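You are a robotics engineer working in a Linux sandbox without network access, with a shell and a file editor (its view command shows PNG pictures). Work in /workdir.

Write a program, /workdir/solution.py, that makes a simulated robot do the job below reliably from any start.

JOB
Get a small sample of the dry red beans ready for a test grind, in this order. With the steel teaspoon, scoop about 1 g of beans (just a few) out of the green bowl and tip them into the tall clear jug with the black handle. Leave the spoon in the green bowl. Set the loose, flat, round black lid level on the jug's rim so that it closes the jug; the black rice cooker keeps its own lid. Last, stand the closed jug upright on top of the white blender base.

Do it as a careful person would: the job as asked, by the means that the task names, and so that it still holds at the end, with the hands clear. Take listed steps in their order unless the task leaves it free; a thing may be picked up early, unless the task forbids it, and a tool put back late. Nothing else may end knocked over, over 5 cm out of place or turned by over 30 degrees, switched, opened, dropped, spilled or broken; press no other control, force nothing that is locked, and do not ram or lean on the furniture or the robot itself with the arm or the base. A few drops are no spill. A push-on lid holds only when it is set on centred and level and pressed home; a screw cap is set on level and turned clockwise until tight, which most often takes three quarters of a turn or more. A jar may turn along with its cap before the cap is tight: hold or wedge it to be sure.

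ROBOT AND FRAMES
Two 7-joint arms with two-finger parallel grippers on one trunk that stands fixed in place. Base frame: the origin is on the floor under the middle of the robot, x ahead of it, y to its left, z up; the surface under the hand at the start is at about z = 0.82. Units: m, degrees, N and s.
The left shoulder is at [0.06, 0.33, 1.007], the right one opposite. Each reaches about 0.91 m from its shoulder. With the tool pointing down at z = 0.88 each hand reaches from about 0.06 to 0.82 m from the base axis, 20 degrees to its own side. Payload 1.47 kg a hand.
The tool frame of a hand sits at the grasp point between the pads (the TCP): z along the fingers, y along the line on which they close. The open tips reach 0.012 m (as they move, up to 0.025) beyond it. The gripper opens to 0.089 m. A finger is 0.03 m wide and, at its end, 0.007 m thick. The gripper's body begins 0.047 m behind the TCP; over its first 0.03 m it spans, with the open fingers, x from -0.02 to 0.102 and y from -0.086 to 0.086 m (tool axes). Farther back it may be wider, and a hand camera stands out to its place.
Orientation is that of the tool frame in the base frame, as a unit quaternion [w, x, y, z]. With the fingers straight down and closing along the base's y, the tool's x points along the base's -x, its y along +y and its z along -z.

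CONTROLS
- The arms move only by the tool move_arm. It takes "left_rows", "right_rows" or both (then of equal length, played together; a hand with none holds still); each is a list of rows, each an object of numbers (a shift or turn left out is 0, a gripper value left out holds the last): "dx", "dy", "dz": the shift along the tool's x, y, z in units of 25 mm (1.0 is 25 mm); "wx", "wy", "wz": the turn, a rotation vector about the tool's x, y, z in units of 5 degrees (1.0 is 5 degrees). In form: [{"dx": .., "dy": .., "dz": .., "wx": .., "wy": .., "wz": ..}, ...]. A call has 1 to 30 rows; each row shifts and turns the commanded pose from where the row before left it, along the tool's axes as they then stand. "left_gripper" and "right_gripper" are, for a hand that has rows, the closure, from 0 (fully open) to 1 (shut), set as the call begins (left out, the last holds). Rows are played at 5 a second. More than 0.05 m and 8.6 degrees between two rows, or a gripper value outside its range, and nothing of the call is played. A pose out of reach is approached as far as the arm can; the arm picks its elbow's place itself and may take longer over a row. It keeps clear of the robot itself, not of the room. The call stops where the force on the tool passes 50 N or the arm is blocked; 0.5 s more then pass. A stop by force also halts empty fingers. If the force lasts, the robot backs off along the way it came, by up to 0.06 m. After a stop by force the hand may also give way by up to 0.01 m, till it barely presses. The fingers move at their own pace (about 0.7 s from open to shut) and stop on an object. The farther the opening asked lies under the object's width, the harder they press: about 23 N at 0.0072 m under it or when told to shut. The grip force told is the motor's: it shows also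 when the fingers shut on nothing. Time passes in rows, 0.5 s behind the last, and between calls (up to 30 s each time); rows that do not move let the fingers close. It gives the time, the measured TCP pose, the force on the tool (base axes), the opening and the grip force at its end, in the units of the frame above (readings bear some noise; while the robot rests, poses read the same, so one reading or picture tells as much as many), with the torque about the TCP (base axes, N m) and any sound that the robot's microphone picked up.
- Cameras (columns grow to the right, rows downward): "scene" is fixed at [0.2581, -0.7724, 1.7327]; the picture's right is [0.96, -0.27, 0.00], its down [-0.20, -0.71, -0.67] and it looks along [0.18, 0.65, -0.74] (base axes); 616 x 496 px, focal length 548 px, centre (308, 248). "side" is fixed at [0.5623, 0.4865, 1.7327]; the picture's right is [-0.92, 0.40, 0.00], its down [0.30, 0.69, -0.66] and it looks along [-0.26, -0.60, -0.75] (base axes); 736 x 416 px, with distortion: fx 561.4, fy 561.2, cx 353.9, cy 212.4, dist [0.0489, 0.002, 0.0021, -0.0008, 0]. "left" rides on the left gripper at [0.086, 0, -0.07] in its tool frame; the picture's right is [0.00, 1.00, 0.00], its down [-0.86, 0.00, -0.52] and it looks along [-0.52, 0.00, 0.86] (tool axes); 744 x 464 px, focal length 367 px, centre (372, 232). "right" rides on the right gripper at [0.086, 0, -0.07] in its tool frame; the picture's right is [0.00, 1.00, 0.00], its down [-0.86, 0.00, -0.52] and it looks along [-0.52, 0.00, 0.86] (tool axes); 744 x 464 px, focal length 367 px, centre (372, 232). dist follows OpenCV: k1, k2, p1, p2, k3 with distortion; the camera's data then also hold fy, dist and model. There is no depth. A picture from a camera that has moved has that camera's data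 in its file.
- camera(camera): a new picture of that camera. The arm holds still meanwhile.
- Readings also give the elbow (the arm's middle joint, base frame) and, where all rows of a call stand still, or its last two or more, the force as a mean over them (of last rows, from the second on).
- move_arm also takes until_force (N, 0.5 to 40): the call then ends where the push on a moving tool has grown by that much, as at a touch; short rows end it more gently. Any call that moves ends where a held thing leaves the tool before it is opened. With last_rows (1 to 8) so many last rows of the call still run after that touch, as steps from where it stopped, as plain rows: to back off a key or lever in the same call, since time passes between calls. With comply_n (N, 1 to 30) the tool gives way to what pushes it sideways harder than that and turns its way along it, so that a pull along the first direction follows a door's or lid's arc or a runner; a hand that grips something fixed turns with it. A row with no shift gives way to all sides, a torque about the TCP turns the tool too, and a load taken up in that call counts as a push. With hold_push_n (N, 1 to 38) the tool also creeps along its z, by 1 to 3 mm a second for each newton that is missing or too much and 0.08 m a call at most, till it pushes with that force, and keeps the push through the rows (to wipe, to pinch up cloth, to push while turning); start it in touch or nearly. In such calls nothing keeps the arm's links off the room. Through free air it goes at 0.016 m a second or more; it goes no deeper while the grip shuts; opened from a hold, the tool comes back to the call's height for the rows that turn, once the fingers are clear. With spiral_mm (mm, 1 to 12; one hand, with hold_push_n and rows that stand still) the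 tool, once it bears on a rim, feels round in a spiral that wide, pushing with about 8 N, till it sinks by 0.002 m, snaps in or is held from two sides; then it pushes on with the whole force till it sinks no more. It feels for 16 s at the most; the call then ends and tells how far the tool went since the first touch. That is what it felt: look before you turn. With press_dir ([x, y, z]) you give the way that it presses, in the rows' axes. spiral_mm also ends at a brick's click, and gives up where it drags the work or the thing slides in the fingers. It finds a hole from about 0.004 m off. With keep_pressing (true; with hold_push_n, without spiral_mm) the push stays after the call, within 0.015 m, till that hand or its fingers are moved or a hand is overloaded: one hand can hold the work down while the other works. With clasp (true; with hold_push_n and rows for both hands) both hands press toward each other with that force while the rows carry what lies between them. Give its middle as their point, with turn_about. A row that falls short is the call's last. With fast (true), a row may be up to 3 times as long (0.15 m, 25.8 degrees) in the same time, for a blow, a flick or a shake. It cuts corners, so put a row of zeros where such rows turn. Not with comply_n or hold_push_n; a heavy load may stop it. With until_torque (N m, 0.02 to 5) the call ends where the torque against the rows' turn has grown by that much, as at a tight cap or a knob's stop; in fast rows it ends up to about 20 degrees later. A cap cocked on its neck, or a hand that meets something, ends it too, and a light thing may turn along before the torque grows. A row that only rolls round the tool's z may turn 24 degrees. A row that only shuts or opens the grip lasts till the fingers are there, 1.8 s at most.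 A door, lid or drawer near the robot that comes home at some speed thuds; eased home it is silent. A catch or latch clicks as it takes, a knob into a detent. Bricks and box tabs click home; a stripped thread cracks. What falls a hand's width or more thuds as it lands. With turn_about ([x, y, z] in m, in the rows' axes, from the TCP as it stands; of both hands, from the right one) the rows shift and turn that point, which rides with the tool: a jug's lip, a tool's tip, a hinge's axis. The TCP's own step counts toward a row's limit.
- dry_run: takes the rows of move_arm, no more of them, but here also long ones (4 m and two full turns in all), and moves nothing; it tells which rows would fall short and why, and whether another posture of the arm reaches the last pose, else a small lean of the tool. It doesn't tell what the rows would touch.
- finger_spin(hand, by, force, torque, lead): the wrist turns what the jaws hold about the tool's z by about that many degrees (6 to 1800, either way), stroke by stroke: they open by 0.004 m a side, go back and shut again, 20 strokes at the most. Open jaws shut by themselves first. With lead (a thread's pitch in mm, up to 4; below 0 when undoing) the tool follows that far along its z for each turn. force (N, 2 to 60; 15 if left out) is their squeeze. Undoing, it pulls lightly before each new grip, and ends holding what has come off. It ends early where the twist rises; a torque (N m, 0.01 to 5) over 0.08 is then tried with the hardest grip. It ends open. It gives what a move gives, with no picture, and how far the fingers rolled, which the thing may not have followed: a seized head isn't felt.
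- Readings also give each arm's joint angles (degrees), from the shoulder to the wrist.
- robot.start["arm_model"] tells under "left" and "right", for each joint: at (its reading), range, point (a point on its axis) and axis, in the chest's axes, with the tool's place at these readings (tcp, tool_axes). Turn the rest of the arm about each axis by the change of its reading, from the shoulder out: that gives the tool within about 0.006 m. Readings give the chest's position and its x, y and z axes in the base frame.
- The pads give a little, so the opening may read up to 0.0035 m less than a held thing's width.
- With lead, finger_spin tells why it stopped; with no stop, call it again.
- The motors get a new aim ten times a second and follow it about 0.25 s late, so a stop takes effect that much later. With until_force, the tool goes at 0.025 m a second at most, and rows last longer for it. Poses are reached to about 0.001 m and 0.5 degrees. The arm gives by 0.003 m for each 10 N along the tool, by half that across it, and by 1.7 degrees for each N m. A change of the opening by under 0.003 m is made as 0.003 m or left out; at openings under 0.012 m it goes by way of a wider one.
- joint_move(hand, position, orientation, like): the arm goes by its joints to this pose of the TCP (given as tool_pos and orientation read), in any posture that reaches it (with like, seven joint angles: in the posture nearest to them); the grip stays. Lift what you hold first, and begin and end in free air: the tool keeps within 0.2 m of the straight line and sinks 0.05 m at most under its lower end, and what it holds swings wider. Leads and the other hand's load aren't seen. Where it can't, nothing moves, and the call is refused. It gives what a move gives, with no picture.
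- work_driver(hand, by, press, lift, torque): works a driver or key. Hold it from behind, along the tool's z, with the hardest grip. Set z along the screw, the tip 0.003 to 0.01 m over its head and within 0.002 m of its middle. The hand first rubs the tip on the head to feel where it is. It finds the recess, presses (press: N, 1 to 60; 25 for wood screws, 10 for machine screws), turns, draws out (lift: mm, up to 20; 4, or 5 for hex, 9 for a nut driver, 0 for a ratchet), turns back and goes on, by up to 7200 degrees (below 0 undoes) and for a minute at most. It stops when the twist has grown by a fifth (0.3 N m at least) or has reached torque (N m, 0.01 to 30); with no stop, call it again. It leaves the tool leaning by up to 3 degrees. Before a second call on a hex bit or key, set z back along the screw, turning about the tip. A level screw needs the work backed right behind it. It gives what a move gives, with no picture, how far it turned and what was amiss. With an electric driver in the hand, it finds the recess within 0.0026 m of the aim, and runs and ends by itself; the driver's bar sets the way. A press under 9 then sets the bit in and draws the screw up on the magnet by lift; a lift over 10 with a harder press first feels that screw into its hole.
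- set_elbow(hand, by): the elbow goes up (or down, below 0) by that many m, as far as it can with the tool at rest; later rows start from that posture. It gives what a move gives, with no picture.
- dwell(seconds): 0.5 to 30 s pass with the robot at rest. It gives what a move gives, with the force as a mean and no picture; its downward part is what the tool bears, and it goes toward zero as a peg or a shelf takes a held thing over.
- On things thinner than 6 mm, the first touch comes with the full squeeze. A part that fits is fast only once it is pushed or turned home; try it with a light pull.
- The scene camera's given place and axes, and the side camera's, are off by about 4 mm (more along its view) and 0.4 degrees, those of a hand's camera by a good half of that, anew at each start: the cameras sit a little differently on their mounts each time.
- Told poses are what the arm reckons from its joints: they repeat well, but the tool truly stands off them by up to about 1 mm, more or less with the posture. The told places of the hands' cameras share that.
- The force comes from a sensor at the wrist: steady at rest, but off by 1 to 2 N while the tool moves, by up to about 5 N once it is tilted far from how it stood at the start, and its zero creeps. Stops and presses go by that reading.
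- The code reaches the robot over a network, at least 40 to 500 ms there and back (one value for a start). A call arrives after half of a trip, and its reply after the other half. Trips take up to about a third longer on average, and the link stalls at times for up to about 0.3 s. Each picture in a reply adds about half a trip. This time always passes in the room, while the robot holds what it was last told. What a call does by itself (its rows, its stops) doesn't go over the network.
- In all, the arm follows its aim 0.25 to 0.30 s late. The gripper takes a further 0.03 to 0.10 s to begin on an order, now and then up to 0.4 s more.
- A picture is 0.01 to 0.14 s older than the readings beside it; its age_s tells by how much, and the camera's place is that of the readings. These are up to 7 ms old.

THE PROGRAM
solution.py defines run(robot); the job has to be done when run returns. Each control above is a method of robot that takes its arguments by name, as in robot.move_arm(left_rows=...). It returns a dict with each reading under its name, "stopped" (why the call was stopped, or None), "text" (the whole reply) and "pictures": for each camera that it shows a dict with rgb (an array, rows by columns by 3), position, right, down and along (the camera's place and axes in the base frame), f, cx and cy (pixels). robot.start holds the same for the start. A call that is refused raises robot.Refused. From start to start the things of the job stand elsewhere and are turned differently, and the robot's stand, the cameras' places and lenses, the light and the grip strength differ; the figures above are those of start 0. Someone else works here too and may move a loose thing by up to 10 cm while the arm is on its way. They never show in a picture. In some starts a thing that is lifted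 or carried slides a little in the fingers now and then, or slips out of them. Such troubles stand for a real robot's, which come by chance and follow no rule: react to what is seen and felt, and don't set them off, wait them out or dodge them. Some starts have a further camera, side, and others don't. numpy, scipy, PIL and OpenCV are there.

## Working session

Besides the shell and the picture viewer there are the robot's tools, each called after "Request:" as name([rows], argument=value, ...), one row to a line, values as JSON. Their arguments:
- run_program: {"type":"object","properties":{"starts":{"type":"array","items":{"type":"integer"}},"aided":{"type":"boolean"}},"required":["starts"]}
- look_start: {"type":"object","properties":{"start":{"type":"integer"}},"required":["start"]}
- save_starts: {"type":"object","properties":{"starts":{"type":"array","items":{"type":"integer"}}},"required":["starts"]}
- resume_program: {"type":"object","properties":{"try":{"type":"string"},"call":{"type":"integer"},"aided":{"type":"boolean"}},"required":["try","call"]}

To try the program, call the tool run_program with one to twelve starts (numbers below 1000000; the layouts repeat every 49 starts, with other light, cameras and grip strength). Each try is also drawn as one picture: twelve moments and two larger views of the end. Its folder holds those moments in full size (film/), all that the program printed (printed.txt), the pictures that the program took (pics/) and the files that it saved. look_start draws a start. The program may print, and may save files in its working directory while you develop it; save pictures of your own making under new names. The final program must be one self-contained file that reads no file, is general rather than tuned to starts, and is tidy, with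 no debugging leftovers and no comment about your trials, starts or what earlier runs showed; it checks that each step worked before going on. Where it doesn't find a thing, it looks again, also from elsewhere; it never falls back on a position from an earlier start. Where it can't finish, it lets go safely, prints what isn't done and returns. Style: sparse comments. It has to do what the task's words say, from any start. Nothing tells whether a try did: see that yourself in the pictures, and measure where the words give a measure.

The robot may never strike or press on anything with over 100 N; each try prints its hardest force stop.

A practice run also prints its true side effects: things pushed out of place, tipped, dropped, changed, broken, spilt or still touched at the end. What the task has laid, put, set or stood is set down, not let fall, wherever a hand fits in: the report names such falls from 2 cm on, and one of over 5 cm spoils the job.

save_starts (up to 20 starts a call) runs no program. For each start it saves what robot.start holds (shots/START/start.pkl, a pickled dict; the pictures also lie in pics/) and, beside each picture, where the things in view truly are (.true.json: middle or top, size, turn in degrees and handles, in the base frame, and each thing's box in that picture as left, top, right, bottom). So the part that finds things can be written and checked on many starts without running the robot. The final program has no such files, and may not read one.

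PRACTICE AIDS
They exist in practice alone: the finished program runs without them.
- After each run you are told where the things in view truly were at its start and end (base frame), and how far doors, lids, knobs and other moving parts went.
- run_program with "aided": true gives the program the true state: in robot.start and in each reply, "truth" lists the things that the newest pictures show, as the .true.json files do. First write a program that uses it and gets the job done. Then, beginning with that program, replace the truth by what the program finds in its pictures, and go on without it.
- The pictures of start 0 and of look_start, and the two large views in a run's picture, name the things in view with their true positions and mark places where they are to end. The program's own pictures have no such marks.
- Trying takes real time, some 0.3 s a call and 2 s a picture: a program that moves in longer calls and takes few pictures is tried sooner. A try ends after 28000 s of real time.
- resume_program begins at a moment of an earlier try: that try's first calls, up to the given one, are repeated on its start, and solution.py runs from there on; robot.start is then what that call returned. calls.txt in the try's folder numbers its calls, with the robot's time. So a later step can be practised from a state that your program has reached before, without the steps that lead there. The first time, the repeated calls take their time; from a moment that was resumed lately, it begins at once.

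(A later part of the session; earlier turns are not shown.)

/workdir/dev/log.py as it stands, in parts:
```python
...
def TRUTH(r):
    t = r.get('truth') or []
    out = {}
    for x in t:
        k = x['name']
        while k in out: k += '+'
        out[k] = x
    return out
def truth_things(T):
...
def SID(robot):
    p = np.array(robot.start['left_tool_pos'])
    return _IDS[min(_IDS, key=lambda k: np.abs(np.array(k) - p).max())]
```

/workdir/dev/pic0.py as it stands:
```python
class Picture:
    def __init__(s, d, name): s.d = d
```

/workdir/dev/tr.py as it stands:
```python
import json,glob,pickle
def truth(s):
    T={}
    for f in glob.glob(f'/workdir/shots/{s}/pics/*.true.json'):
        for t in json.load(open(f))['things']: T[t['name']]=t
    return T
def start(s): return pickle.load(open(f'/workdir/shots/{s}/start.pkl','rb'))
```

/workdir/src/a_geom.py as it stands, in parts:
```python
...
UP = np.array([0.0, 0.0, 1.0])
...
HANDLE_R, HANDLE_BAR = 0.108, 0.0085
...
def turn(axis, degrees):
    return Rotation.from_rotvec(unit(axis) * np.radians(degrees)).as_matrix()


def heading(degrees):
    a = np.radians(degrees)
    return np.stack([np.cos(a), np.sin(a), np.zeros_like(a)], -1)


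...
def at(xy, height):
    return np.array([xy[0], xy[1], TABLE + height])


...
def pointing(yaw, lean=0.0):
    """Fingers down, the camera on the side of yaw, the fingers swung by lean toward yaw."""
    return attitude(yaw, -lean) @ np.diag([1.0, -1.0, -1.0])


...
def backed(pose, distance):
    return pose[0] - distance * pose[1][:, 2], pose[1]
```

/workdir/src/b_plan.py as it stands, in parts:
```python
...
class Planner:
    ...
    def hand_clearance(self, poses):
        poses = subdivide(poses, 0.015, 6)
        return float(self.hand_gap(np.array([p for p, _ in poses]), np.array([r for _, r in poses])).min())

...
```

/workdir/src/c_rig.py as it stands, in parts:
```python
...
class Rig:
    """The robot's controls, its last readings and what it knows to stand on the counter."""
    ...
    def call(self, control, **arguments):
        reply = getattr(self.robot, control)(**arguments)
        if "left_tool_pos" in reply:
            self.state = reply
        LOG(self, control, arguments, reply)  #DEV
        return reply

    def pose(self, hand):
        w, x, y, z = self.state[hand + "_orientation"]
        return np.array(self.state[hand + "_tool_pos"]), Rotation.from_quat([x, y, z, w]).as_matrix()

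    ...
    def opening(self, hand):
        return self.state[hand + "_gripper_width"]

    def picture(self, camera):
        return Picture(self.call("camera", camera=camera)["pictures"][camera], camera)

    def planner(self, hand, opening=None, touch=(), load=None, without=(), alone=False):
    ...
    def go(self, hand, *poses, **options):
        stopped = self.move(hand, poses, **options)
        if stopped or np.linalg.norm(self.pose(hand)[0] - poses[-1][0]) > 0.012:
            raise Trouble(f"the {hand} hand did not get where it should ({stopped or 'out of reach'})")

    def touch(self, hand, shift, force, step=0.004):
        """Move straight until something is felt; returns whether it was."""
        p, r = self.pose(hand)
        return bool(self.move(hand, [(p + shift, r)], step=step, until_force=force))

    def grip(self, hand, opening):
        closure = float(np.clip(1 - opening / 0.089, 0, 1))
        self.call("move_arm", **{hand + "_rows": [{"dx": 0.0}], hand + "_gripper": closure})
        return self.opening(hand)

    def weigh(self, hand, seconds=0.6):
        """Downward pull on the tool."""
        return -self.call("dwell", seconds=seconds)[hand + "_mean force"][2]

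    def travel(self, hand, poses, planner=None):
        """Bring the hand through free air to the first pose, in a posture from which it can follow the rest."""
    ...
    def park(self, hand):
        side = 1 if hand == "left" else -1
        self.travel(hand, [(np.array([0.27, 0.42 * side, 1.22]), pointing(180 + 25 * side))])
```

```bash
cd /workdir && cat src/c_rig.py dev/log.py dev/pic0.py dev/fake.py dev/util.py dev/mont.py dev/e4.py
```

```text
# ---------------------------------------------------------------- the robot

class Rig:
    """The robot's controls, its last readings and what it knows to stand on the counter."""

    def __init__(self, robot):
        self.robot, self.state = robot, robot.start
        chest = np.array(robot.start["chest position"])
        self.chains = {h: Chain(robot.start["arm_model"][h], chest) for h in HANDS}
        self.things = {}
        self.load = {h: None for h in HANDS}

    def call(self, control, **arguments):
        reply = getattr(self.robot, control)(**arguments)
        if "left_tool_pos" in reply:
            self.state = reply
        LOG(self, control, arguments, reply)  #DEV
        return reply

    def pose(self, hand):
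        w, x, y, z = self.state[hand + "_orientation"]
        return np.array(self.state[hand + "_tool_pos"]), Rotation.from_quat([x, y, z, w]).as_matrix()

    def joints(self, hand):
        return np.radians(self.state[hand + "_joint angles"])

    def opening(self, hand):
        return self.state[hand + "_gripper_width"]

    def picture(self, camera):
        return Picture(self.call("camera", camera=camera)["pictures"][camera], camera)

    def planner(self, hand, opening=None, touch=(), load=None, without=(), alone=False):
        other = HANDS[hand == "left"]
        centres, radii, tcp, rot = self.chains[other].balls(self.joints(other)[None])
        balls = hand_balls(self.opening(other))[::3]
        balls = np.r_[balls, [[0.094, 0, -0.085, 0.03], [0, 0, -0.08, 0.06]]]
        others = np.r_[centres[0], placed(balls, tcp, rot)[0]], np.r_[radii, balls[:, 3]]
        if alone:
            others = centres[0, :1], radii[:1]
        things = {name: posts for name, posts in self.things.items() if name not in without}
        return Planner(self.chains[hand], things, others, self.opening(hand) if opening is None else opening,
                       self.load[hand] if load is None else load, touch)

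    def move(self, hand, poses, step=0.04, degrees=8.0, **options):
        """Follow poses by rows; returns why it stopped, if it did."""
        poses = subdivide([self.pose(hand)] + list(poses), step, degrees)
        rows = []
        for (p0, r0), (p1, r1) in zip(poses, poses[1:]):
            values = np.r_[r0.T @ (p1 - p0) / 0.025, Rotation.from_matrix(r0.T @ r1).as_rotvec(degrees=True) / 5]
            rows.append(dict(zip(("dx", "dy", "dz", "wx", "wy", "wz"), values.tolist())))
        for part in np.array_split(np.arange(len(rows)), (len(rows) + 29) // 30):
            stopped = self.call("move_arm", **{hand + "_rows": [rows[i] for i in part]}, **options)["stopped"]
            if stopped:
                return stopped
        return None

    def go(self, hand, *poses, **options):
        stopped = self.move(hand, poses, **options)
        if stopped or np.linalg.norm(self.pose(hand)[0] - poses[-1][0]) > 0.012:
            raise Trouble(f"the {hand} hand did not get where it should ({stopped or 'out of reach'})")

    def touch(self, hand, shift, force, step=0.004):
        """Move straight until something is felt; returns whether it was."""
        p, r = self.pose(hand)
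        return bool(self.move(hand, [(p + shift, r)], step=step, until_force=force))

    def grip(self, hand, opening):
        closure = float(np.clip(1 - opening / 0.089, 0, 1))
        self.call("move_arm", **{hand + "_rows": [{"dx": 0.0}], hand + "_gripper": closure})
        return self.opening(hand)

    def weigh(self, hand, seconds=0.6):
        """Downward pull on the tool."""
        return -self.call("dwell", seconds=seconds)[hand + "_mean force"][2]

    def travel(self, hand, poses, planner=None):
        """Bring the hand through free air to the first pose, in a posture from which it can follow the rest."""
        planner = planner or self.planner(hand)
        free, now = self.planner(hand), self.joints(hand)
        goal, score = planner.best_posture(poses, now)
        if score < 0:
            raise Trouble(f"the {hand} arm finds no clear posture")
        direct = [self.pose(hand), poses[0]]
        if free.hand_clearance(direct) >= min(0.03, free.hand_clearance(direct[:1]), free.hand_clearance(direct[1:])) - 0.002:
            there, worst = free.follow(now[None], direct)
            if min(worst[0], planner.follow(there, poses)[1][0]) >= min(0.6, score - 0.1):
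                return self.go(hand, poses[0], step=0.048, degrees=8.4)
        way = free.route(now, goal)
        if way is None:
            raise Trouble(f"the {hand} arm finds no clear way")
        for q in way:
            tcp, rot = self.chains[hand].forward(q[None])[:2]
            x, y, z, w = Rotation.from_matrix(rot[0]).as_quat().tolist()
            try:
                stopped = self.call("joint_move", hand=hand, position=tcp[0].tolist(), orientation=[w, x, y, z],
                                    like=np.degrees(q).tolist())["stopped"]
            except self.robot.Refused as why:
                raise Trouble(f"the {hand} arm refused a move ({why})")
            if stopped or np.abs(self.joints(hand) - q).max() > 0.5:
                raise Trouble(f"the {hand} arm went astray ({stopped})")

    def park(self, hand):
        side = 1 if hand == "left" else -1
        self.travel(hand, [(np.array([0.27, 0.42 * side, 1.22]), pointing(180 + 25 * side))])


import time as _time
_N = [0]
_F = open('log.txt', 'a', buffering=1)
def SAY(*a):
    print(*a, file=_F)
def LOG(rig, control, a, r):
    _N[0] += 1
    if control == 'camera':
        SAY(f'  [{_N[0]}] camera {a["camera"]}'); return
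    if control == 'dry_run': return
    h = a.get('hand') or ('left' if 'left_rows' in a else 'right' if 'right_rows' in a else getattr(rig, '_h', 'left'))
    rig._h = h
    p, R = rig.pose(h)
    x = {k: v for k, v in a.items() if not k.endswith('rows') and k not in ('hand', 'position', 'orientation', 'like')}
    extra = f' like_err={np.abs(np.degrees(rig.joints(h)) - a["like"]).max():.0f}' if 'like' in a else ''
    snd = [l for l in r['text'].split('\n') if 'sound' in l or 'heard' in l]
    SAY(f'  [{_N[0]}] {r["time"]:.1f} {control[:5]} {h[0]} n={len(a.get(h + "_rows", []))} {x or ""} p={p.round(4).tolist()} z={R[:, 2].round(2).tolist()} w={rig.opening(h)}/{r[h + "_grasp_force"]} F={r.get(h + "_mean force", r[h + "_contact_force"])} T={r[h + "_ft_torque"]} q={np.degrees(rig.joints(h)).round().astype(int).tolist()}{extra} {snd or ""} {(r["stopped"] or "")[:110]}')
def TRUTH(r):
    t = r.get('truth') or []
    out = {}
    for x in t:
        k = x['name']
        while k in out: k += '+'
        out[k] = x
    return out
def truth_things(T):
    th = {}
    for k, t in T.items():
        c = np.array(t['centre'][:2])
        if k.startswith('plastic mug'): th[k] = [post(c - 0.0195 * heading(t['yaw'])[:2], MUG_R, MUG_H), post(c + 0.035 * heading(t['yaw'])[:2], 0.022, 0.085)]
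        if k == 'plastic bowl': th['bowl'] = [post(c, BOWL_R, BOWL_H)]
        if k == 'blender jug': th['jug'] = jug_posts(c - 0.025 * heading(t['yaw'])[:2], t['yaw'])
        if k == 'blender lid': th['lid'] = [post(c, LID_R, 0.022), post(c, KNOB_R, LID_H)]
        if k == 'blender': th['base'] = [post(c, BASE_R, BASE_H), post(c, 0.125, 0.115, 0.05)]
        if k == 'rice cooker lid': th['cooker'] = [post(c, COOKER_R + 0.03, COOKER_H), post(c, 0.06, 0.25)]
    return th
_IDS = {(0.3873, 0.0579, 1.2088): 0, (0.3404, 0.193, 1.2471): 1, (0.3064, 0.244, 1.2534): 2, (0.2686, 0.1743, 1.3097): 3, (0.3065, 0.0935, 1.2973): 4, (0.3806, 0.091, 1.1838): 5, (0.3815, 0.0851, 1.2037): 6, (0.3607, 0.1531, 1.2478): 7, (0.3168, 0.0486, 1.2552): 8, (0.3704, 0.1268, 1.2068): 9, (0.3414, 0.1909, 1.2712): 10, (0.3113, 0.0738, 1.2772): 11, (0.3648, 0.1427, 1.2076): 12, (0.2864, 0.2676, 1.278): 13, (0.3463, 0.183, 1.213): 14, (0.2946, 0.127, 1.2913): 15, (0.3614, 0.1525, 1.2391): 16, (0.32, 0.2252, 1.2067): 17, (0.2807, 0.154, 1.2944): 18, (0.2639, 0.1824, 1.2991): 19, (0.2785, 0.1575, 1.2973): 20, (0.3573, 0.1601, 1.2595): 21, (0.3617, 0.1494, 1.2051): 22, (0.2957, 0.1232, 1.3088): 23, (0.2939, 0.1274, 1.2805): 24, (0.3154, 0.0563, 1.2718): 25, (0.3848, 0.0713, 1.1831): 26, (0.2789, 0.1582, 1.3101): 27, (0.3128, 0.0694, 1.2823): 28, (0.3563, 0.1623, 1.2546): 29, (0.3826, 0.0836, 1.1834): 30, (0.3588, 0.1577, 1.2647): 31, (0.2955, 0.2568, 1.2316): 32, (0.375, 0.1125, 1.1828): 33, (0.3859, 0.0652, 1.1832): 34, (0.3753, 0.1116, 1.2376): 35, (0.5271, 0.0652, 1.1829): 36, (0.3202, -0.0057, 1.2401): 37, (0.3185, 0.0304, 1.2651): 38, (0.3168, 0.0514, 1.2347): 39, (0.3874, 0.0566, 1.2421): 40, (0.3016, 0.1081, 1.2885): 41, (0.3786, 0.0999, 1.2241): 42, (0.3507, 0.1746, 1.22): 43, (0.3768, 0.1058, 1.2105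): 44, (0.3069, 0.0908, 1.2797): 45, (0.3195, 0.0227, 1.2135): 46, (0.4626, -0.0028, 1.227): 47, (0.3116, 0.0748, 1.2475): 48, (0.3133, 0.0697, 1.2873): 49, (0.3608, 0.1519, 1.2325): 50, (0.3276, 0.2157, 1.2346): 51}
_TRUE = {0: {'teaspoon': {'centre': [0.279, 0.057, 0.827], 'yaw': 121.0}, 'plastic bowl': {'centre': [0.39, -0.114, 0.85], 'yaw': 180.0}, 'blender jug': {'centre': [0.445, 0.026, 0.923], 'yaw': 180.0}, 'blender lid': {'centre': [0.416, -0.317, 0.839], 'yaw': -121.0}, 'blender': {'centre': [0.685, -0.29, 0.895], 'yaw': -23.0}}, 1: {'teaspoon': {'centre': [0.411, 0.156, 0.827], 'yaw': -88.0}, 'plastic bowl': {'centre': [0.434, -0.029, 0.85], 'yaw': 154.0}, 'blender jug': {'centre': [0.561, 0.18, 0.923], 'yaw': 180.0}, 'blender lid': {'centre': [0.351, -0.253, 0.839], 'yaw': -66.0}, 'blender': {'centre': [0.703, -0.034, 0.895], 'yaw': -87.0}}, 2: {'teaspoon': {'centre': [0.256, 0.18, 0.827], 'yaw': 0.0}, 'plastic bowl': {'centre': [0.346, 0.04, 0.85], 'yaw': 180.0}, 'blender jug': {'centre': [0.401, 0.18, 0.923], 'yaw': 180.0}, 'blender lid': {'centre': [0.453, -0.143, 0.839], 'yaw': -120.0}, 'blender': {'centre': [0.651, 0.116, 0.895], 'yaw': 53.0}}, 3: {'teaspoon': {'centre': [0.246, 0.162, 0.827], 'yaw': -178.0}, 'plastic bowl': {'centre': [0.39, 0.034, 0.85], 'yaw': 180.0}, 'blender jug': {'centre': [0.445, 0.174, 0.923], 'yaw': 180.0}, 'blender lid': {'centre': [0.26, -0.174, 0.839], 'yaw': -9.0}, 'blender': {'centre': [0.583, -0.003, 0.895], 'yaw': 90.0}}, 4: {'teaspoon': {'centre': [0.225, 0.178, 0.827], 'yaw': -102.0}, 'plastic bowl': {'centre': [0.32, -0.115, 0.85], 'yaw': -52.0}, 'blender jug': {'centre': [0.412, 0.13, 0.923], 'yaw': 180.0}, 'blender lid': {'centre': [0.386, -0.389, 0.839], 'yaw': -85.0}, 'blender': {'centre': [0.718, -0.161, 0.895],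 'yaw': 99.0}}, 5: {'teaspoon': {'centre': [0.218, 0.129, 0.827], 'yaw': -72.0}, 'plastic bowl': {'centre': [0.39, -0.162, 0.85], 'yaw': 180.0}, 'blender jug': {'centre': [0.445, -0.022, 0.923], 'yaw': 180.0}, 'blender lid': {'centre': [0.354, -0.358, 0.839], 'yaw': -128.0}, 'blender': {'centre': [0.697, -0.096, 0.895], 'yaw': 73.0}}, 6: {'teaspoon': {'centre': [0.3, 0.005, 0.827], 'yaw': 0.0}, 'plastic bowl': {'centre': [0.474, -0.17, 0.85], 'yaw': 74.0}, 'blender jug': {'centre': [0.445, 0.005, 0.923], 'yaw': 180.0}, 'blender lid': {'centre': [0.403, -0.386, 0.839], 'yaw': 158.0}, 'blender': {'centre': [0.728, -0.039, 0.895], 'yaw': -83.0}}, 7: {'teaspoon': {'centre': [0.381, 0.25, 0.827], 'yaw': 179.0}, 'plastic bowl': {'centre': [0.272, -0.188, 0.85], 'yaw': -126.0}, 'blender jug': {'centre': [0.445, 0.12, 0.923], 'yaw': 180.0}, 'blender lid': {'centre': [0.506, -0.221, 0.839], 'yaw': 39.0}, 'blender': {'centre': [0.684, 0.038, 0.895], 'yaw': -132.0}}, 8: {'teaspoon': {'centre': [0.243, 0.148, 0.827], 'yaw': 84.0}, 'plastic bowl': {'centre': [0.39, -0.145, 0.85], 'yaw': 180.0}, 'blender jug': {'centre': [0.445, -0.005, 0.923], 'yaw': 180.0}, 'blender lid': {'centre': [0.412, -0.332, 0.839], 'yaw': 122.0}, 'blender': {'centre': [0.69, -0.095, 0.895], 'yaw': -92.0}}, 9: {'teaspoon': {'centre': [0.238, 0.212, 0.827], 'yaw': 72.0}, 'plastic bowl': {'centre': [0.433, -0.06, 0.85], 'yaw': 180.0}, 'blender jug': {'centre': [0.488, 0.08, 0.923], 'yaw': 180.0}, 'blender lid': {'centre': [0.447, -0.262, 0.839], 'yaw': -132.0}, 'blender': {'centre': [0.736, -0.135, 0.895], 'yaw': 62.0}}, 10: {'teaspoon': {'centre': [0.31, 0.12, 0.827], 'yaw': 160.0}, 'plastic bowl': {'centre': [0.308, -0.013, 0.85], 'yaw': -180.0}, 'blender jug': {'centre': [0.508, 0.056, 0.923], 'yaw': -86.0},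 'blender lid': {'centre': [0.459, -0.221, 0.839], 'yaw': 74.0}, 'blender': {'centre': [0.789, -0.039, 0.895], 'yaw': 173.0}}, 11: {'teaspoon': {'centre': [0.284, 0.099, 0.827], 'yaw': 90.0}, 'plastic bowl': {'centre': [0.352, -0.166, 0.85], 'yaw': -99.0}, 'blender jug': {'centre': [0.495, -0.005, 0.923], 'yaw': 180.0}, 'blender lid': {'centre': [0.398, -0.376, 0.839], 'yaw': 116.0}, 'blender': {'centre': [0.803, -0.105, 0.895], 'yaw': 121.0}}, 12: {'teaspoon': {'centre': [0.296, 0.246, 0.827], 'yaw': 162.0}, 'plastic bowl': {'centre': [0.366, -0.127, 0.85], 'yaw': -35.0}, 'blender jug': {'centre': [0.491, 0.124, 0.923], 'yaw': 164.0}, 'blender lid': {'centre': [0.563, -0.225, 0.839], 'yaw': -169.0}, 'blender': {'centre': [0.781, 0.141, 0.895], 'yaw': -134.0}}, 13: {'teaspoon': {'centre': [0.258, 0.316, 0.827], 'yaw': -134.0}, 'plastic bowl': {'centre': [0.39, 0.102, 0.85], 'yaw': 180.0}, 'blender jug': {'centre': [0.445, 0.242, 0.923], 'yaw': -180.0}, 'blender lid': {'centre': [0.316, -0.116, 0.839], 'yaw': 131.0}, 'blender': {'centre': [0.72, 0.098, 0.895], 'yaw': 135.0}}, 14: {'teaspoon': {'centre': [0.297, 0.074, 0.827], 'yaw': -159.0}, 'plastic bowl': {'centre': [0.509, -0.154, 0.85], 'yaw': 81.0}, 'blender jug': {'centre': [0.492, 0.168, 0.923], 'yaw': -9.0}, 'blender lid': {'centre': [0.275, -0.34, 0.839], 'yaw': 23.0}, 'blender': {'centre': [0.719, 0.047, 0.895], 'yaw': 98.0}}, 15: {'teaspoon': {'centre': [0.244, 0.277, 0.827], 'yaw': 83.0}, 'plastic bowl': {'centre': [0.39, -0.077, 0.85], 'yaw': 180.0}, 'blender jug': {'centre': [0.445, 0.063, 0.923], 'yaw': 180.0}, 'blender lid': {'centre': [0.437, -0.386, 0.839], 'yaw': -141.0}, 'blender': {'centre': [0.67, -0.104, 0.895], 'yaw': 164.0}}, 16: {'teaspoon': {'centre': [0.325, 0.206, 0.827], 'yaw': 41.0}, 'plastic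 bowl': {'centre': [0.44, -0.024, 0.85], 'yaw': 180.0}, 'blender jug': {'centre': [0.495, 0.116, 0.923], 'yaw': -180.0}, 'blender lid': {'centre': [0.37, -0.196, 0.839], 'yaw': 105.0}, 'blender': {'centre': [0.767, -0.159, 0.895], 'yaw': 34.0}}, 17: {'teaspoon': {'centre': [0.378, 0.183, 0.827], 'yaw': -109.0}, 'plastic bowl': {'centre': [0.501, 0.04, 0.85], 'yaw': 180.0}, 'blender jug': {'centre': [0.556, 0.18, 0.923], 'yaw': -180.0}, 'blender lid': {'centre': [0.559, -0.192, 0.839], 'yaw': 81.0}, 'blender': {'centre': [0.783, -0.021, 0.895], 'yaw': -129.0}}, 18: {'teaspoon': {'centre': [0.279, 0.221, 0.827], 'yaw': -125.0}, 'plastic bowl': {'centre': [0.44, 0.058, 0.85], 'yaw': 180.0}, 'blender jug': {'centre': [0.495, 0.198, 0.923], 'yaw': 180.0}, 'blender lid': {'centre': [0.489, -0.279, 0.839], 'yaw': 76.0}, 'blender': {'centre': [0.809, -0.115, 0.895], 'yaw': -83.0}}, 19: {'teaspoon': {'centre': [0.362, 0.302, 0.827], 'yaw': -176.0}, 'plastic bowl': {'centre': [0.409, 0.04, 0.85], 'yaw': 180.0}, 'blender jug': {'centre': [0.464, 0.18, 0.923], 'yaw': -180.0}, 'blender lid': {'centre': [0.413, -0.146, 0.839], 'yaw': -93.0}, 'blender': {'centre': [0.72, -0.165, 0.895], 'yaw': -149.0}}, 20: {'teaspoon': {'centre': [0.392, 0.29, 0.827], 'yaw': 95.0}, 'plastic bowl': {'centre': [0.54, 0.108, 0.85], 'yaw': 180.0}, 'blender jug': {'centre': [0.595, 0.248, 0.923], 'yaw': 180.0}, 'blender lid': {'centre': [0.478, -0.269, 0.839], 'yaw': 149.0}, 'blender': {'centre': [0.774, -0.072, 0.895], 'yaw': -60.0}}, 21: {'teaspoon': {'centre': [0.234, 0.193, 0.827], 'yaw': 134.0}, 'plastic bowl': {'centre': [0.437, -0.01, 0.85], 'yaw': 180.0}, 'blender jug': {'centre': [0.492, 0.13, 0.923], 'yaw': 180.0}, 'blender lid': {'centre': [0.421, -0.369, 0.839], 'yaw': -96.0}, 'blender': {'centre':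 [0.747, -0.095, 0.895], 'yaw': 134.0}}, 22: {'teaspoon': {'centre': [0.24, 0.209, 0.827], 'yaw': -66.0}, 'plastic bowl': {'centre': [0.39, 0.007, 0.85], 'yaw': 180.0}, 'blender jug': {'centre': [0.445, 0.147, 0.923], 'yaw': 180.0}, 'blender lid': {'centre': [0.401, -0.261, 0.839], 'yaw': -3.0}, 'blender': {'centre': [0.625, -0.097, 0.895], 'yaw': 82.0}}, 23: {'teaspoon': {'centre': [0.275, 0.158, 0.827], 'yaw': 91.0}, 'plastic bowl': {'centre': [0.256, -0.061, 0.85], 'yaw': -3.0}, 'blender jug': {'centre': [0.482, 0.044, 0.923], 'yaw': 105.0}, 'blender lid': {'centre': [0.43, -0.248, 0.839], 'yaw': -14.0}, 'blender': {'centre': [0.675, -0.22, 0.895], 'yaw': 46.0}}, 24: {'teaspoon': {'centre': [0.282, 0.161, 0.827], 'yaw': 74.0}, 'plastic bowl': {'centre': [0.44, -0.05, 0.85], 'yaw': 180.0}, 'blender jug': {'centre': [0.495, 0.09, 0.923], 'yaw': 180.0}, 'blender lid': {'centre': [0.515, -0.239, 0.839], 'yaw': 164.0}, 'blender': {'centre': [0.769, -0.121, 0.895], 'yaw': -36.0}}, 25: {'teaspoon': {'centre': [0.3, -0.005, 0.827], 'yaw': 0.0}, 'plastic bowl': {'centre': [0.428, -0.162, 0.85], 'yaw': 179.0}, 'blender jug': {'centre': [0.445, -0.005, 0.923], 'yaw': 180.0}, 'blender lid': {'centre': [0.388, -0.367, 0.839], 'yaw': 48.0}, 'blender': {'centre': [0.644, -0.257, 0.895], 'yaw': -10.0}}, 26: {'teaspoon': {'centre': [0.406, 0.145, 0.827], 'yaw': 2.0}, 'plastic bowl': {'centre': [0.452, -0.156, 0.85], 'yaw': 163.0}, 'blender jug': {'centre': [0.445, 0.029, 0.923], 'yaw': 180.0}, 'blender lid': {'centre': [0.5, -0.397, 0.839], 'yaw': 45.0}, 'blender': {'centre': [0.666, -0.149, 0.895], 'yaw': 18.0}}, 27: {'teaspoon': {'centre': [0.282, 0.214, 0.827], 'yaw': -74.0}, 'plastic bowl': {'centre': [0.332, -0.044, 0.85], 'yaw': 60.0}, 'blender jug': {'centre': [0.462, 0.198, 0.923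], 'yaw': 112.0}, 'blender lid': {'centre': [0.33, -0.32, 0.839], 'yaw': 70.0}, 'blender': {'centre': [0.657, -0.115, 0.895], 'yaw': -126.0}}, 28: {'teaspoon': {'centre': [0.268, 0.08, 0.827], 'yaw': 65.0}, 'plastic bowl': {'centre': [0.44, -0.131, 0.85], 'yaw': 180.0}, 'blender jug': {'centre': [0.495, 0.009, 0.923], 'yaw': 180.0}, 'blender lid': {'centre': [0.5, -0.414, 0.839], 'yaw': 91.0}, 'blender': {'centre': [0.741, -0.358, 0.895], 'yaw': 158.0}}, 29: {'teaspoon': {'centre': [0.296, 0.207, 0.827], 'yaw': -140.0}, 'plastic bowl': {'centre': [0.508, -0.06, 0.85], 'yaw': 180.0}, 'blender jug': {'centre': [0.554, 0.147, 0.923], 'yaw': 1.0}, 'blender lid': {'centre': [0.416, -0.324, 0.839], 'yaw': 132.0}, 'blender': {'centre': [0.802, 0.01, 0.895], 'yaw': 34.0}}, 30: {'teaspoon': {'centre': [0.271, 0.104, 0.827], 'yaw': 51.0}, 'plastic bowl': {'centre': [0.478, -0.142, 0.85], 'yaw': -95.0}, 'blender jug': {'centre': [0.445, 0.021, 0.923], 'yaw': -180.0}, 'blender lid': {'centre': [0.332, -0.358, 0.839], 'yaw': -102.0}, 'blender': {'centre': [0.718, -0.103, 0.895], 'yaw': 157.0}}, 31: {'teaspoon': {'centre': [0.336, 0.131, 0.827], 'yaw': -118.0}, 'plastic bowl': {'centre': [0.484, -0.01, 0.85], 'yaw': 180.0}, 'blender jug': {'centre': [0.489, 0.172, 0.923], 'yaw': -87.0}, 'blender lid': {'centre': [0.321, -0.338, 0.839], 'yaw': 178.0}, 'blender': {'centre': [0.739, -0.146, 0.895], 'yaw': 37.0}}, 32: {'teaspoon': {'centre': [0.283, 0.268, 0.827], 'yaw': 108.0}, 'plastic bowl': {'centre': [0.39, 0.101, 0.85], 'yaw': 180.0}, 'blender jug': {'centre': [0.445, 0.241, 0.923], 'yaw': -180.0}, 'blender lid': {'centre': [0.364, -0.12, 0.839], 'yaw': 102.0}, 'blender': {'centre': [0.687, -0.031, 0.895], 'yaw': 82.0}}, 33: {'teaspoon': {'centre': [0.3, 0.0, 0.827], 'yaw': 0.0}, 'plastic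 bowl': {'centre': [0.39, -0.14, 0.85], 'yaw': 180.0}, 'blender jug': {'centre': [0.445, 0.0, 0.923], 'yaw': 180.0}, 'blender lid': {'centre': [0.433, -0.395, 0.839], 'yaw': 97.0}, 'blender': {'centre': [0.681, -0.037, 0.895], 'yaw': 174.0}}, 34: {'teaspoon': {'centre': [0.281, 0.129, 0.827], 'yaw': -7.0}, 'plastic bowl': {'centre': [0.484, -0.339, 0.85], 'yaw': 90.0}, 'blender jug': {'centre': [0.445, 0.014, 0.923], 'yaw': 180.0}, 'blender lid': {'centre': [0.297, -0.304, 0.839], 'yaw': 12.0}, 'blender': {'centre': [0.731, -0.117, 0.895], 'yaw': 101.0}}, 35: {'teaspoon': {'centre': [0.228, 0.172, 0.827], 'yaw': 90.0}, 'plastic bowl': {'centre': [0.39, -0.109, 0.85], 'yaw': 180.0}, 'blender jug': {'centre': [0.445, 0.031, 0.923], 'yaw': 180.0}, 'blender lid': {'centre': [0.288, -0.313, 0.839], 'yaw': -167.0}, 'blender': {'centre': [0.672, -0.216, 0.895], 'yaw': -154.0}}, 36: {'teaspoon': {'centre': [0.35, -0.039, 0.827], 'yaw': 0.0}, 'plastic bowl': {'centre': [0.44, -0.179, 0.85], 'yaw': 180.0}, 'blender jug': {'centre': [0.495, -0.039, 0.923], 'yaw': 180.0}, 'blender lid': {'centre': [0.404, -0.405, 0.839], 'yaw': -151.0}, 'blender': {'centre': [0.704, -0.358, 0.895], 'yaw': 43.0}}, 37: {'teaspoon': {'centre': [0.3, -0.042, 0.827], 'yaw': 0.0}, 'plastic bowl': {'centre': [0.39, -0.182, 0.85], 'yaw': 180.0}, 'blender jug': {'centre': [0.445, -0.042, 0.923], 'yaw': 180.0}, 'blender lid': {'centre': [0.322, -0.387, 0.839], 'yaw': -18.0}, 'blender': {'centre': [0.606, -0.332, 0.895], 'yaw': 151.0}}, 38: {'teaspoon': {'centre': [0.242, 0.043, 0.827], 'yaw': 110.0}, 'plastic bowl': {'centre': [0.36, -0.156, 0.85], 'yaw': 15.0}, 'blender jug': {'centre': [0.445, 0.039, 0.923], 'yaw': 180.0}, 'blender lid': {'centre': [0.305, -0.335, 0.839], 'yaw': 173.0}, 'blender': {'centre':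 [0.585, -0.208, 0.895], 'yaw': 173.0}}, 39: {'teaspoon': {'centre': [0.3, -0.044, 0.827], 'yaw': 0.0}, 'plastic bowl': {'centre': [0.39, -0.184, 0.85], 'yaw': 180.0}, 'blender jug': {'centre': [0.445, -0.044, 0.923], 'yaw': 180.0}, 'blender lid': {'centre': [0.441, -0.38, 0.839], 'yaw': 116.0}, 'blender': {'centre': [0.721, -0.314, 0.895], 'yaw': 180.0}}, 40: {'teaspoon': {'centre': [0.233, 0.089, 0.827], 'yaw': 98.0}, 'plastic bowl': {'centre': [0.39, -0.124, 0.85], 'yaw': 180.0}, 'blender jug': {'centre': [0.445, 0.016, 0.923], 'yaw': -180.0}, 'blender lid': {'centre': [0.328, -0.328, 0.839], 'yaw': -123.0}, 'blender': {'centre': [0.691, -0.148, 0.895], 'yaw': 161.0}}, 41: {'teaspoon': {'centre': [0.432, 0.206, 0.827], 'yaw': 179.0}, 'plastic bowl': {'centre': [0.39, -0.057, 0.85], 'yaw': 180.0}, 'blender jug': {'centre': [0.445, 0.083, 0.923], 'yaw': 180.0}, 'blender lid': {'centre': [0.33, -0.256, 0.839], 'yaw': -119.0}, 'blender': {'centre': [0.692, -0.251, 0.895], 'yaw': -107.0}}, 42: {'teaspoon': {'centre': [0.302, 0.073, 0.827], 'yaw': -174.0}, 'plastic bowl': {'centre': [0.44, -0.065, 0.85], 'yaw': 180.0}, 'blender jug': {'centre': [0.495, 0.075, 0.923], 'yaw': 180.0}, 'blender lid': {'centre': [0.467, -0.264, 0.839], 'yaw': -58.0}, 'blender': {'centre': [0.774, -0.172, 0.895], 'yaw': -106.0}}, 43: {'teaspoon': {'centre': [0.304, 0.203, 0.827], 'yaw': 22.0}, 'plastic bowl': {'centre': [0.451, -0.01, 0.85], 'yaw': 180.0}, 'blender jug': {'centre': [0.506, 0.13, 0.923], 'yaw': 180.0}, 'blender lid': {'centre': [0.36, -0.332, 0.839], 'yaw': 93.0}, 'blender': {'centre': [0.702, -0.194, 0.895], 'yaw': 116.0}}, 44: {'teaspoon': {'centre': [0.249, 0.132, 0.827], 'yaw': 171.0}, 'plastic bowl': {'centre': [0.347, -0.167, 0.85], 'yaw': 84.0}, 'blender jug': {'centre': [0.445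, 0.058, 0.923], 'yaw': 180.0}, 'blender lid': {'centre': [0.413, -0.38, 0.839], 'yaw': -71.0}, 'blender': {'centre': [0.741, -0.038, 0.895], 'yaw': 2.0}}, 45: {'teaspoon': {'centre': [0.272, 0.084, 0.827], 'yaw': 65.0}, 'plastic bowl': {'centre': [0.311, -0.276, 0.85], 'yaw': -89.0}, 'blender jug': {'centre': [0.445, 0.062, 0.923], 'yaw': 180.0}, 'blender lid': {'centre': [0.484, -0.286, 0.839], 'yaw': -6.0}, 'blender': {'centre': [0.695, -0.018, 0.895], 'yaw': 35.0}}, 46: {'teaspoon': {'centre': [0.3, -0.1, 0.827], 'yaw': 0.0}, 'plastic bowl': {'centre': [0.39, -0.24, 0.85], 'yaw': 180.0}, 'blender jug': {'centre': [0.445, -0.1, 0.923], 'yaw': 180.0}, 'blender lid': {'centre': [0.299, -0.446, 0.839], 'yaw': 39.0}, 'blender': {'centre': [0.713, -0.169, 0.895], 'yaw': -102.0}}, 47: {'teaspoon': {'centre': [0.3, -0.012, 0.827], 'yaw': 0.0}, 'plastic bowl': {'centre': [0.39, -0.152, 0.85], 'yaw': 180.0}, 'blender jug': {'centre': [0.445, -0.012, 0.923], 'yaw': 180.0}, 'blender lid': {'centre': [0.283, -0.411, 0.839], 'yaw': 6.0}, 'blender': {'centre': [0.666, -0.367, 0.895], 'yaw': -14.0}}, 48: {'teaspoon': {'centre': [0.345, 0.119, 0.827], 'yaw': 9.0}, 'plastic bowl': {'centre': [0.39, -0.13, 0.85], 'yaw': 180.0}, 'blender jug': {'centre': [0.445, 0.01, 0.923], 'yaw': -180.0}, 'blender lid': {'centre': [0.265, -0.355, 0.839], 'yaw': -136.0}, 'blender': {'centre': [0.633, -0.292, 0.895], 'yaw': -71.0}}}
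< truncated lines 146-201 >
...at); v=np.array(v,float)
    a=np.arange(ur[0],ur[1],res); b=np.arange(vr[1],vr[0],-res)
    X,Y=np.meshgrid(a,b)
    uv=project(pic,np.array(o,float)+X[...,None]*u+Y[...,None]*v).astype(np.float32)-0.5
    im=cv2.remap(pic['rgb'][:,:,::-1].copy(),uv[...,0],uv[...,1],cv2.INTER_CUBIC)
    im=(255*(im/255.)**(1/gain)).astype(np.uint8)
    ov=im.copy()
    for k in range(int(np.ceil(ur[0]/step)),int(ur[1]/step)+1):
        x=int(round((k*step-ur[0])/res)); cv2.line(ov,(x,0),(x,len(b)),(0,255,255) if k%5 else (255,255,0),1)
        if k%2==0: cv2.putText(im,str(int(round(k*step*1000))),(x-10,12),0,0.35,(0,0,255),1);cv2.putText(ov,str(int(round(k*step*1000))),(x-10,12),0,0.35,(0,0,255),1)
    for k in range(int(np.ceil(vr[0]/step)),int(vr[1]/step)+1):
        y=int(round((vr[1]-k*step)/res)); cv2.line(ov,(0,y),(len(a),y),(0,255,255) if k%5 else (255,255,0),1)
        if k%2==0: cv2.putText(im,str(int(round(k*step*1000))),(0,y+4),0,0.35,(0,0,255),1);cv2.putText(ov,str(int(round(k*step*1000))),(0,y+4),0,0.35,(0,0,255),1)
    return cv2.addWeighted(im,0.78,ov,0.22,0)
def hcat(ims):
    h=max(i.shape[0] for i in ims)
    return np.hstack([np.pad(i,((0,h-i.shape[0]),(0,4),(0,0))) for i in ims])
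def vcat(ims):
    w=max(i.shape[1] for i in ims)
    return np.vstack([np.pad(i,((0,4),(0,w-i.shape[1]),(0,0))) for i in ims])
import sys, cv2, numpy as np
def mont(files, out, cols=3, w=620, labels=None):
    ims=[]
    for i,f in enumerate(files):
        im=cv2.imread(f) if isinstance(f,str) else f
        if im is None: im=np.zeros((100,100,3),np.uint8)
        s=w/im.shape[1]; im=cv2.resize(im,(w,int(im.shape[0]*s)),interpolation=cv2.INTER_AREA if s<1 else cv2.INTER_CUBIC)
        t=labels[i] if labels else (f[-32:] if isinstance(f,str) else str(i))
        cv2.putText(im,t,(4,14),0,0.45,(0,255,255),1)
        ims.append(im)
    h=max(i.shape[0] for i in ims); rows=(len(ims)+cols-1)//cols
    M=np.zeros((rows*h,cols*w,3),np.uint8)
    for i,im in enumerate(ims): M[i//cols*h:i//cols*h+im.shape[0],i%cols*w:i%cols*w+w]=im
    cv2.imwrite(out,M)
if __name__=='__main__':
    mont(sys.argv[4:],sys.argv[1],int(sys.argv[2]),int(sys.argv[3]))
def spoon_now(rig):
    t = TRUTH(rig.call('dwell', seconds=0.5)).get('teaspoon'); return t
def run(robot):
    rig = Rig(robot); n = SID(robot)
    T = TRUTH(robot.start); rig.things = truth_things(T)
    V = {1: (0.05, 0.0003, 0), 50: (0.05, 0.002, 0), 4: (0.04, 0.0003, 0), 5: (0.06, 0.0003, 0), 8: (0.05, 0.0003, 20), 9: (0.07, 0.0003, 0), 15: (0.04, 0.0003, 15), 22: (0.03, 0.0003, 0), 35: (0.06, 0.0003, 25)}
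    if n in V:
        g, dz, lean = V[n]
        rig.park('right'); rig.grip('left', 0.02)
        sp = _TRUE[n % 49]['teaspoon']
        for k in range(3):
            yaw = sp['yaw']; R = pointing(yaw, lean)
            p = at(sp['centre'], 0.015 * np.sin(np.radians(lean))) + (g - 0.07) * heading(yaw) - 0.025 * R[:, 2]
            if k == 0:
                pl = rig.planner('left', 0.025, touch=('table',))
                poses = [(p + 0.2 * UP, R), (p, R)]
                print('clear', round(pl.hand_clearance(poses), 3))
                rig.travel('left', poses, pl); rig.picture('left')
                sp = spoon_now(rig)
                p = at(sp['centre'], 0.015 * np.sin(np.radians(lean))) + (g - 0.07) * heading(yaw) - 0.025 * R[:, 2]
            rig.go('left', (p + 0.006 * UP, R))
            rig.touch('left', -0.015 * UP, 3, step=0.002)
            z = rig.pose('left')[0][2]
            if dz > 0.001: rig.go('left', raised(rig.pose('left'), dz))
            w1 = rig.grip('left', 0); t1 = spoon_now(rig); z1 = rig.pose('left')[0][2]
            if k == 0: rig.picture('left')
            rig.go('left', raised(rig.pose('left'), 0.03), step=0.01); t2 = spoon_now(rig); w2 = rig.opening('left')
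            rig.call('dwell', seconds=2); t3 = spoon_now(rig); w3 = rig.opening('left')
            if k == 0: rig.picture('left')
            print(V[n], 'z', round(z - p[2], 4), round(z1 - z, 4), 'w', w1, w2, w3, 'tilt', t1['tilt'], t2['tilt'], t3['tilt'], t3['foot_top_z'])
            rig.go('left', raised(rig.pose('left'), -0.027), step=0.01); rig.grip('left', 0.02)
            rig.go('left', raised(rig.pose('left'), 0.02)); sp = spoon_now(rig)
            if sp['tilt'] > 20: break
    else:
        j = T['blender jug']; jug = np.array(j['centre'][:2]) - 0.025 * heading(j['yaw'])[:2]
        rig.park('left')
        lean, h = {0: (60, 0.135), 49: (90, 0.135), 38: (55, 0.168)}[n]
        R = pointing(0, lean); p = at(jug, h) + HANDLE_R * heading(180) - 0.003 * R[:, 2]
        rig.grip('right', 0.05)
        pl = rig.planner('right', 0.05, touch=('jug',))
        poses = [backed((p, R), 0.06), (p, R), (p + 0.05 * UP, R)]
        print('clear', pl.hand_clearance(poses))
        rig.travel('right', poses, pl); rig.picture('right')
        rig.go('right', (p, R), step=0.015); w0 = rig.weigh('right', 1); T0 = np.array(rig.state['right_ft_torque'])
        print(rig.grip('right', 0), rig.state['right_grasp_force']); rig.picture('right')
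        rig.go('right', (p + 0.03 * UP, R), step=0.005); print('jug weight', rig.weigh('right', 1) - w0, rig.state['right_ft_torque'] - T0)
        rig.picture('right')
        print(TRUTH(rig.call('dwell', seconds=0.5)).get('blender jug'))
        print(TRUTH(rig.call('dwell', seconds=5)).get('blender jug')); rig.picture('side')
        rig.touch('right', -0.04 * UP, 8)
        rig.grip('right', 0.05)
```

```bash
cd /workdir && tail -n 8 dev/log.py | cut -c1-400 | grep -v '^_IDS\|^_TRUE'; cat dev/pic0.py dev/fake.py; head -n 30 dev/util.py | cut -c1-220
```

```text
        if k == 'blender': th['base'] = [post(c, BASE_R, BASE_H), post(c, 0.125, 0.115, 0.05)]
        if k == 'rice cooker lid': th['cooker'] = [post(c, COOKER_R + 0.03, COOKER_H), post(c, 0.06, 0.25)]
    return th
def SID(robot):
    p = np.array(robot.start['left_tool_pos'])
    return _IDS[min(_IDS, key=lambda k: np.abs(np.array(k) - p).max())]
class Picture:
    def __init__(s, d, name): s.d = d
import sys,time; sys.path.insert(0,'/workdir/dev')
from tr import *
class Fake:
    class Refused(Exception): pass
    def __init__(s,n):
        s.start=start(n); s.start['truth']=list(truth(n).values()); s.st=dict(s.start); s.st['text']=''
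        s.ch={h:Chain(s.start['arm_model'][h],np.array(s.start['chest position'])) for h in HANDS}
        s.t=0
    def set(s,h,q):
        p,R,_,_=s.ch[h].forward(q[None]); x,y,z,w=Rotation.from_matrix(R[0]).as_quat()
        s.st=dict(s.st); s.st.update({h+'_tool_pos':p[0].tolist(),h+'_orientation':[w,x,y,z],h+'_joint angles':np.degrees(q).tolist(),'time':s.t}); return s.st
    def joint_move(s,hand,like,**k):
        s.t+=1+np.abs(np.array(like)-s.st[hand+'_joint angles']).max()/50
        return s.set(hand,np.radians(like))
    def move_arm(s,**k):
        for h in HANDS:
            if h+'_gripper' in k: s.st[h+'_gripper_width']=0.089*(1-k[h+'_gripper'])
            if h+'_rows' in k:
                s.t+=0.8+0.2*len(k[h+'_rows'])
                q=np.radians(s.st[h+'_joint angles'])[None]; p,R,_,_=s.ch[h].forward(q); p=p[0];R=R[0]
                for r in k[h+'_rows']:
                    p=p+R@np.array([r.get(a,0) for a in('dx','dy','dz')])*.025; R=R@Rotation.from_rotvec(np.array([r.get(a,0) for a in('wx','wy','wz')])*5,degrees=True).as_matrix()
                    q,_=s.ch[h].solve(q,(p,R),5)
                s.set(h,q[0])
        return s.st
    def camera(s,camera): return {'pictures':{camera:s.start['pictures'].get(camera)}}
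    def dwell(s,seconds): return {**s.st,'left_mean force':[0,0,0],'right_mean force':[0,0,0]}
import sys, os, glob
sys.path.insert(0,'/workdir/dev')
from base import *
from tr import *
from mont import mont
np.set_printoptions(precision=4, suppress=True, linewidth=170)
def load(path):
    path=path[:-4] if path.endswith('.png') else path
    d=json.load(open(path+'.json'))
    for k in ('position','right','down','along'): d[k]=np.array(d[k])
    d['rgb']=cv2.imread(path+'.png')[:,:,::-1].copy()
    return d
def crop(im,box,s,out=None,grid=20):
    x0,y0,x1,y1=box
    c=cv2.resize(np.ascontiguousarray(im[y0:y1,x0:x1,::-1]),None,fx=s,fy=s,interpolation=cv2.INTER_CUBIC)
    if grid:
        for x in range((x0//grid+1)*grid,x1,grid):
            X=int((x-x0+.5)*s); cv2.line(c,(X,0),(X,8),(0,255,255),1); cv2.putText(c,str(x),(X-10,20),0,0.35,(0,255,255),1)
        for y in range((y0//grid+1)*grid,y1,grid):
            Y=int((y-y0+.5)*s); cv2.line(c,(0,Y),(8,Y),(0,255,255),1); cv2.putText(c,str(y),(10,Y+4),0,0.35,(0,255,255),1)
    if out: cv2.imwrite(out,c)
    return c
def plane(pic,o,u,v,ur,vr,res,gain=1.0,step=0.01):
    u=np.array(u,float); v=np.array(v,float)
    a=np.arange(ur[0],ur[1],res); b=np.arange(vr[1],vr[0],-res)
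    X,Y=np.meshgrid(a,b)
    uv=project(pic,np.array(o,float)+X[...,None]*u+Y[...,None]*v).astype(np.float32)-0.5
    im=cv2.remap(pic['rgb'][:,:,::-1].copy(),uv[...,0],uv[...,1],cv2.INTER_CUBIC)
    im=(255*(im/255.)**(1/gain)).astype(np.uint8)
    ov=im.copy()
```

View /workdir/start0/pics/000_side.png

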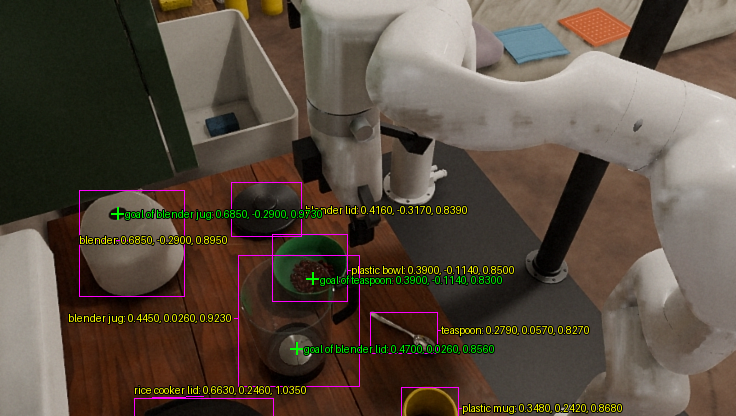

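View /workdir/start0/pics/000_scene.png

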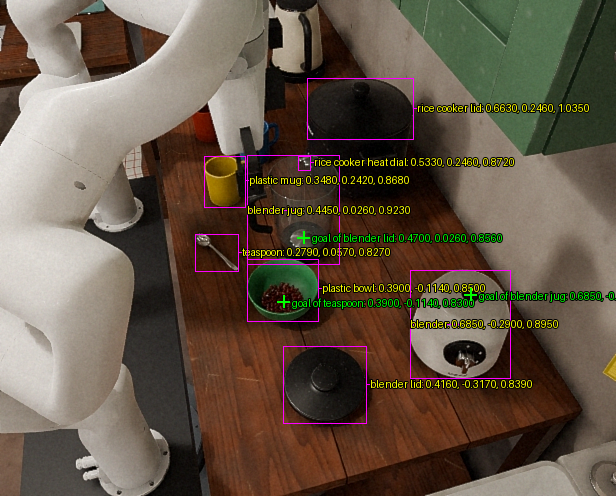

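```bash
cd /workdir && cat > dev/e5.py <<'EOF'
def now(rig, name, s=0.5):
    return TRUTH(rig.call('dwell', seconds=s)).get(name)
def jug_of(j):
    return np.array(j['centre'][:2]) - 0.025 * heading(j['yaw'])[:2], j['yaw']
def grasp_pose(jug, hy, s, psi, alpha, h, depth):
    R = pointing(hy + s * (90 + psi), 90 - alpha)
    return at(jug, h) + HANDLE_R * heading(hy) - depth * R[:, 2], R
def run(robot):
    rig = Rig(robot); n = SID(robot)
    T = TRUTH(robot.start); rig.things = truth_things(T)
    V = {0: (25, 30, .135, .004), 49: (25, 40, .135, .004), 8: (25, 15, .135, .004), 9: (30, 45, .13, .004), 24: (25, 30, .15, .0), 42: (40, 40, .135, .004)}
    psi, alpha, h, depth = V[n]
    hand = 'right'
    rig.park('left'); rig.grip(hand, 0.03)
    jug, hy = jug_of(T['blender jug'])
    p, R = grasp_pose(jug, hy, -1, psi, alpha, h, depth)
    pl = rig.planner(hand, 0.03, touch=('jug',))
    poses = [backed((p, R), 0.07), (p, R), (p + 0.05 * UP, R)]
    print('clear', round(pl.hand_clearance(poses), 3))
    rig.travel(hand, poses, pl); rig.picture(hand)
    jug, hy = jug_of(now(rig, 'blender jug'))
    p, R = grasp_pose(jug, hy, -1, psi, alpha, h, depth)
    rig.go(hand, backed((p, R), 0.05)); rig.go(hand, (p, R), step=0.01)
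    w0 = rig.weigh(hand, 1); T0 = np.array(rig.state[hand + '_ft_torque'])
    print(V[n], 'grip', rig.grip(hand, 0), rig.state[hand + '_grasp_force']); rig.picture(hand)
    rig.go(hand, (p + 0.05 * UP, R), step=0.004)
    print('weight', round(rig.weigh(hand, 1) - w0, 2), (rig.state[hand + '_ft_torque'] - T0).round(2), rig.opening(hand))
    rig.picture(hand)
    j = now(rig, 'blender jug'); print(j['tilt'], j['foot_top_z'], j['yaw'])
    j = now(rig, 'blender jug', 4); print(j['tilt'], j['foot_top_z'], j['yaw'], rig.opening(hand)); rig.picture('scene')
    t = j['tilt']
    if t > 3:
        q = rig.pose(hand)
        rig.go(hand, (q[0], turn(np.cross(UP, heading(hy)), t) @ q[1]), degrees=2)
        j = now(rig, 'blender jug', 2); print('after roll', j['tilt'], j['foot_top_z'], rig.opening(hand), (rig.state[hand + '_ft_torque'] - T0).round(2)); rig.picture(hand)
    rig.touch(hand, -0.07 * UP, 8)
    rig.grip(hand, 0.03)
EOF
cat > build.sh <<'EOF'
#!/bin/bash
# dev build: ./build.sh dev/eN.py
cd /workdir; cat src/a_geom.py src/b_plan.py src/c_rig.py dev/log.py dev/pic0.py "$@" > solution.py
EOF
chmod +x build.sh; ./build.sh dev/e5.py; python -c "import ast;ast.parse(open('solution.py').read())"
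```

```text
(no output)
```

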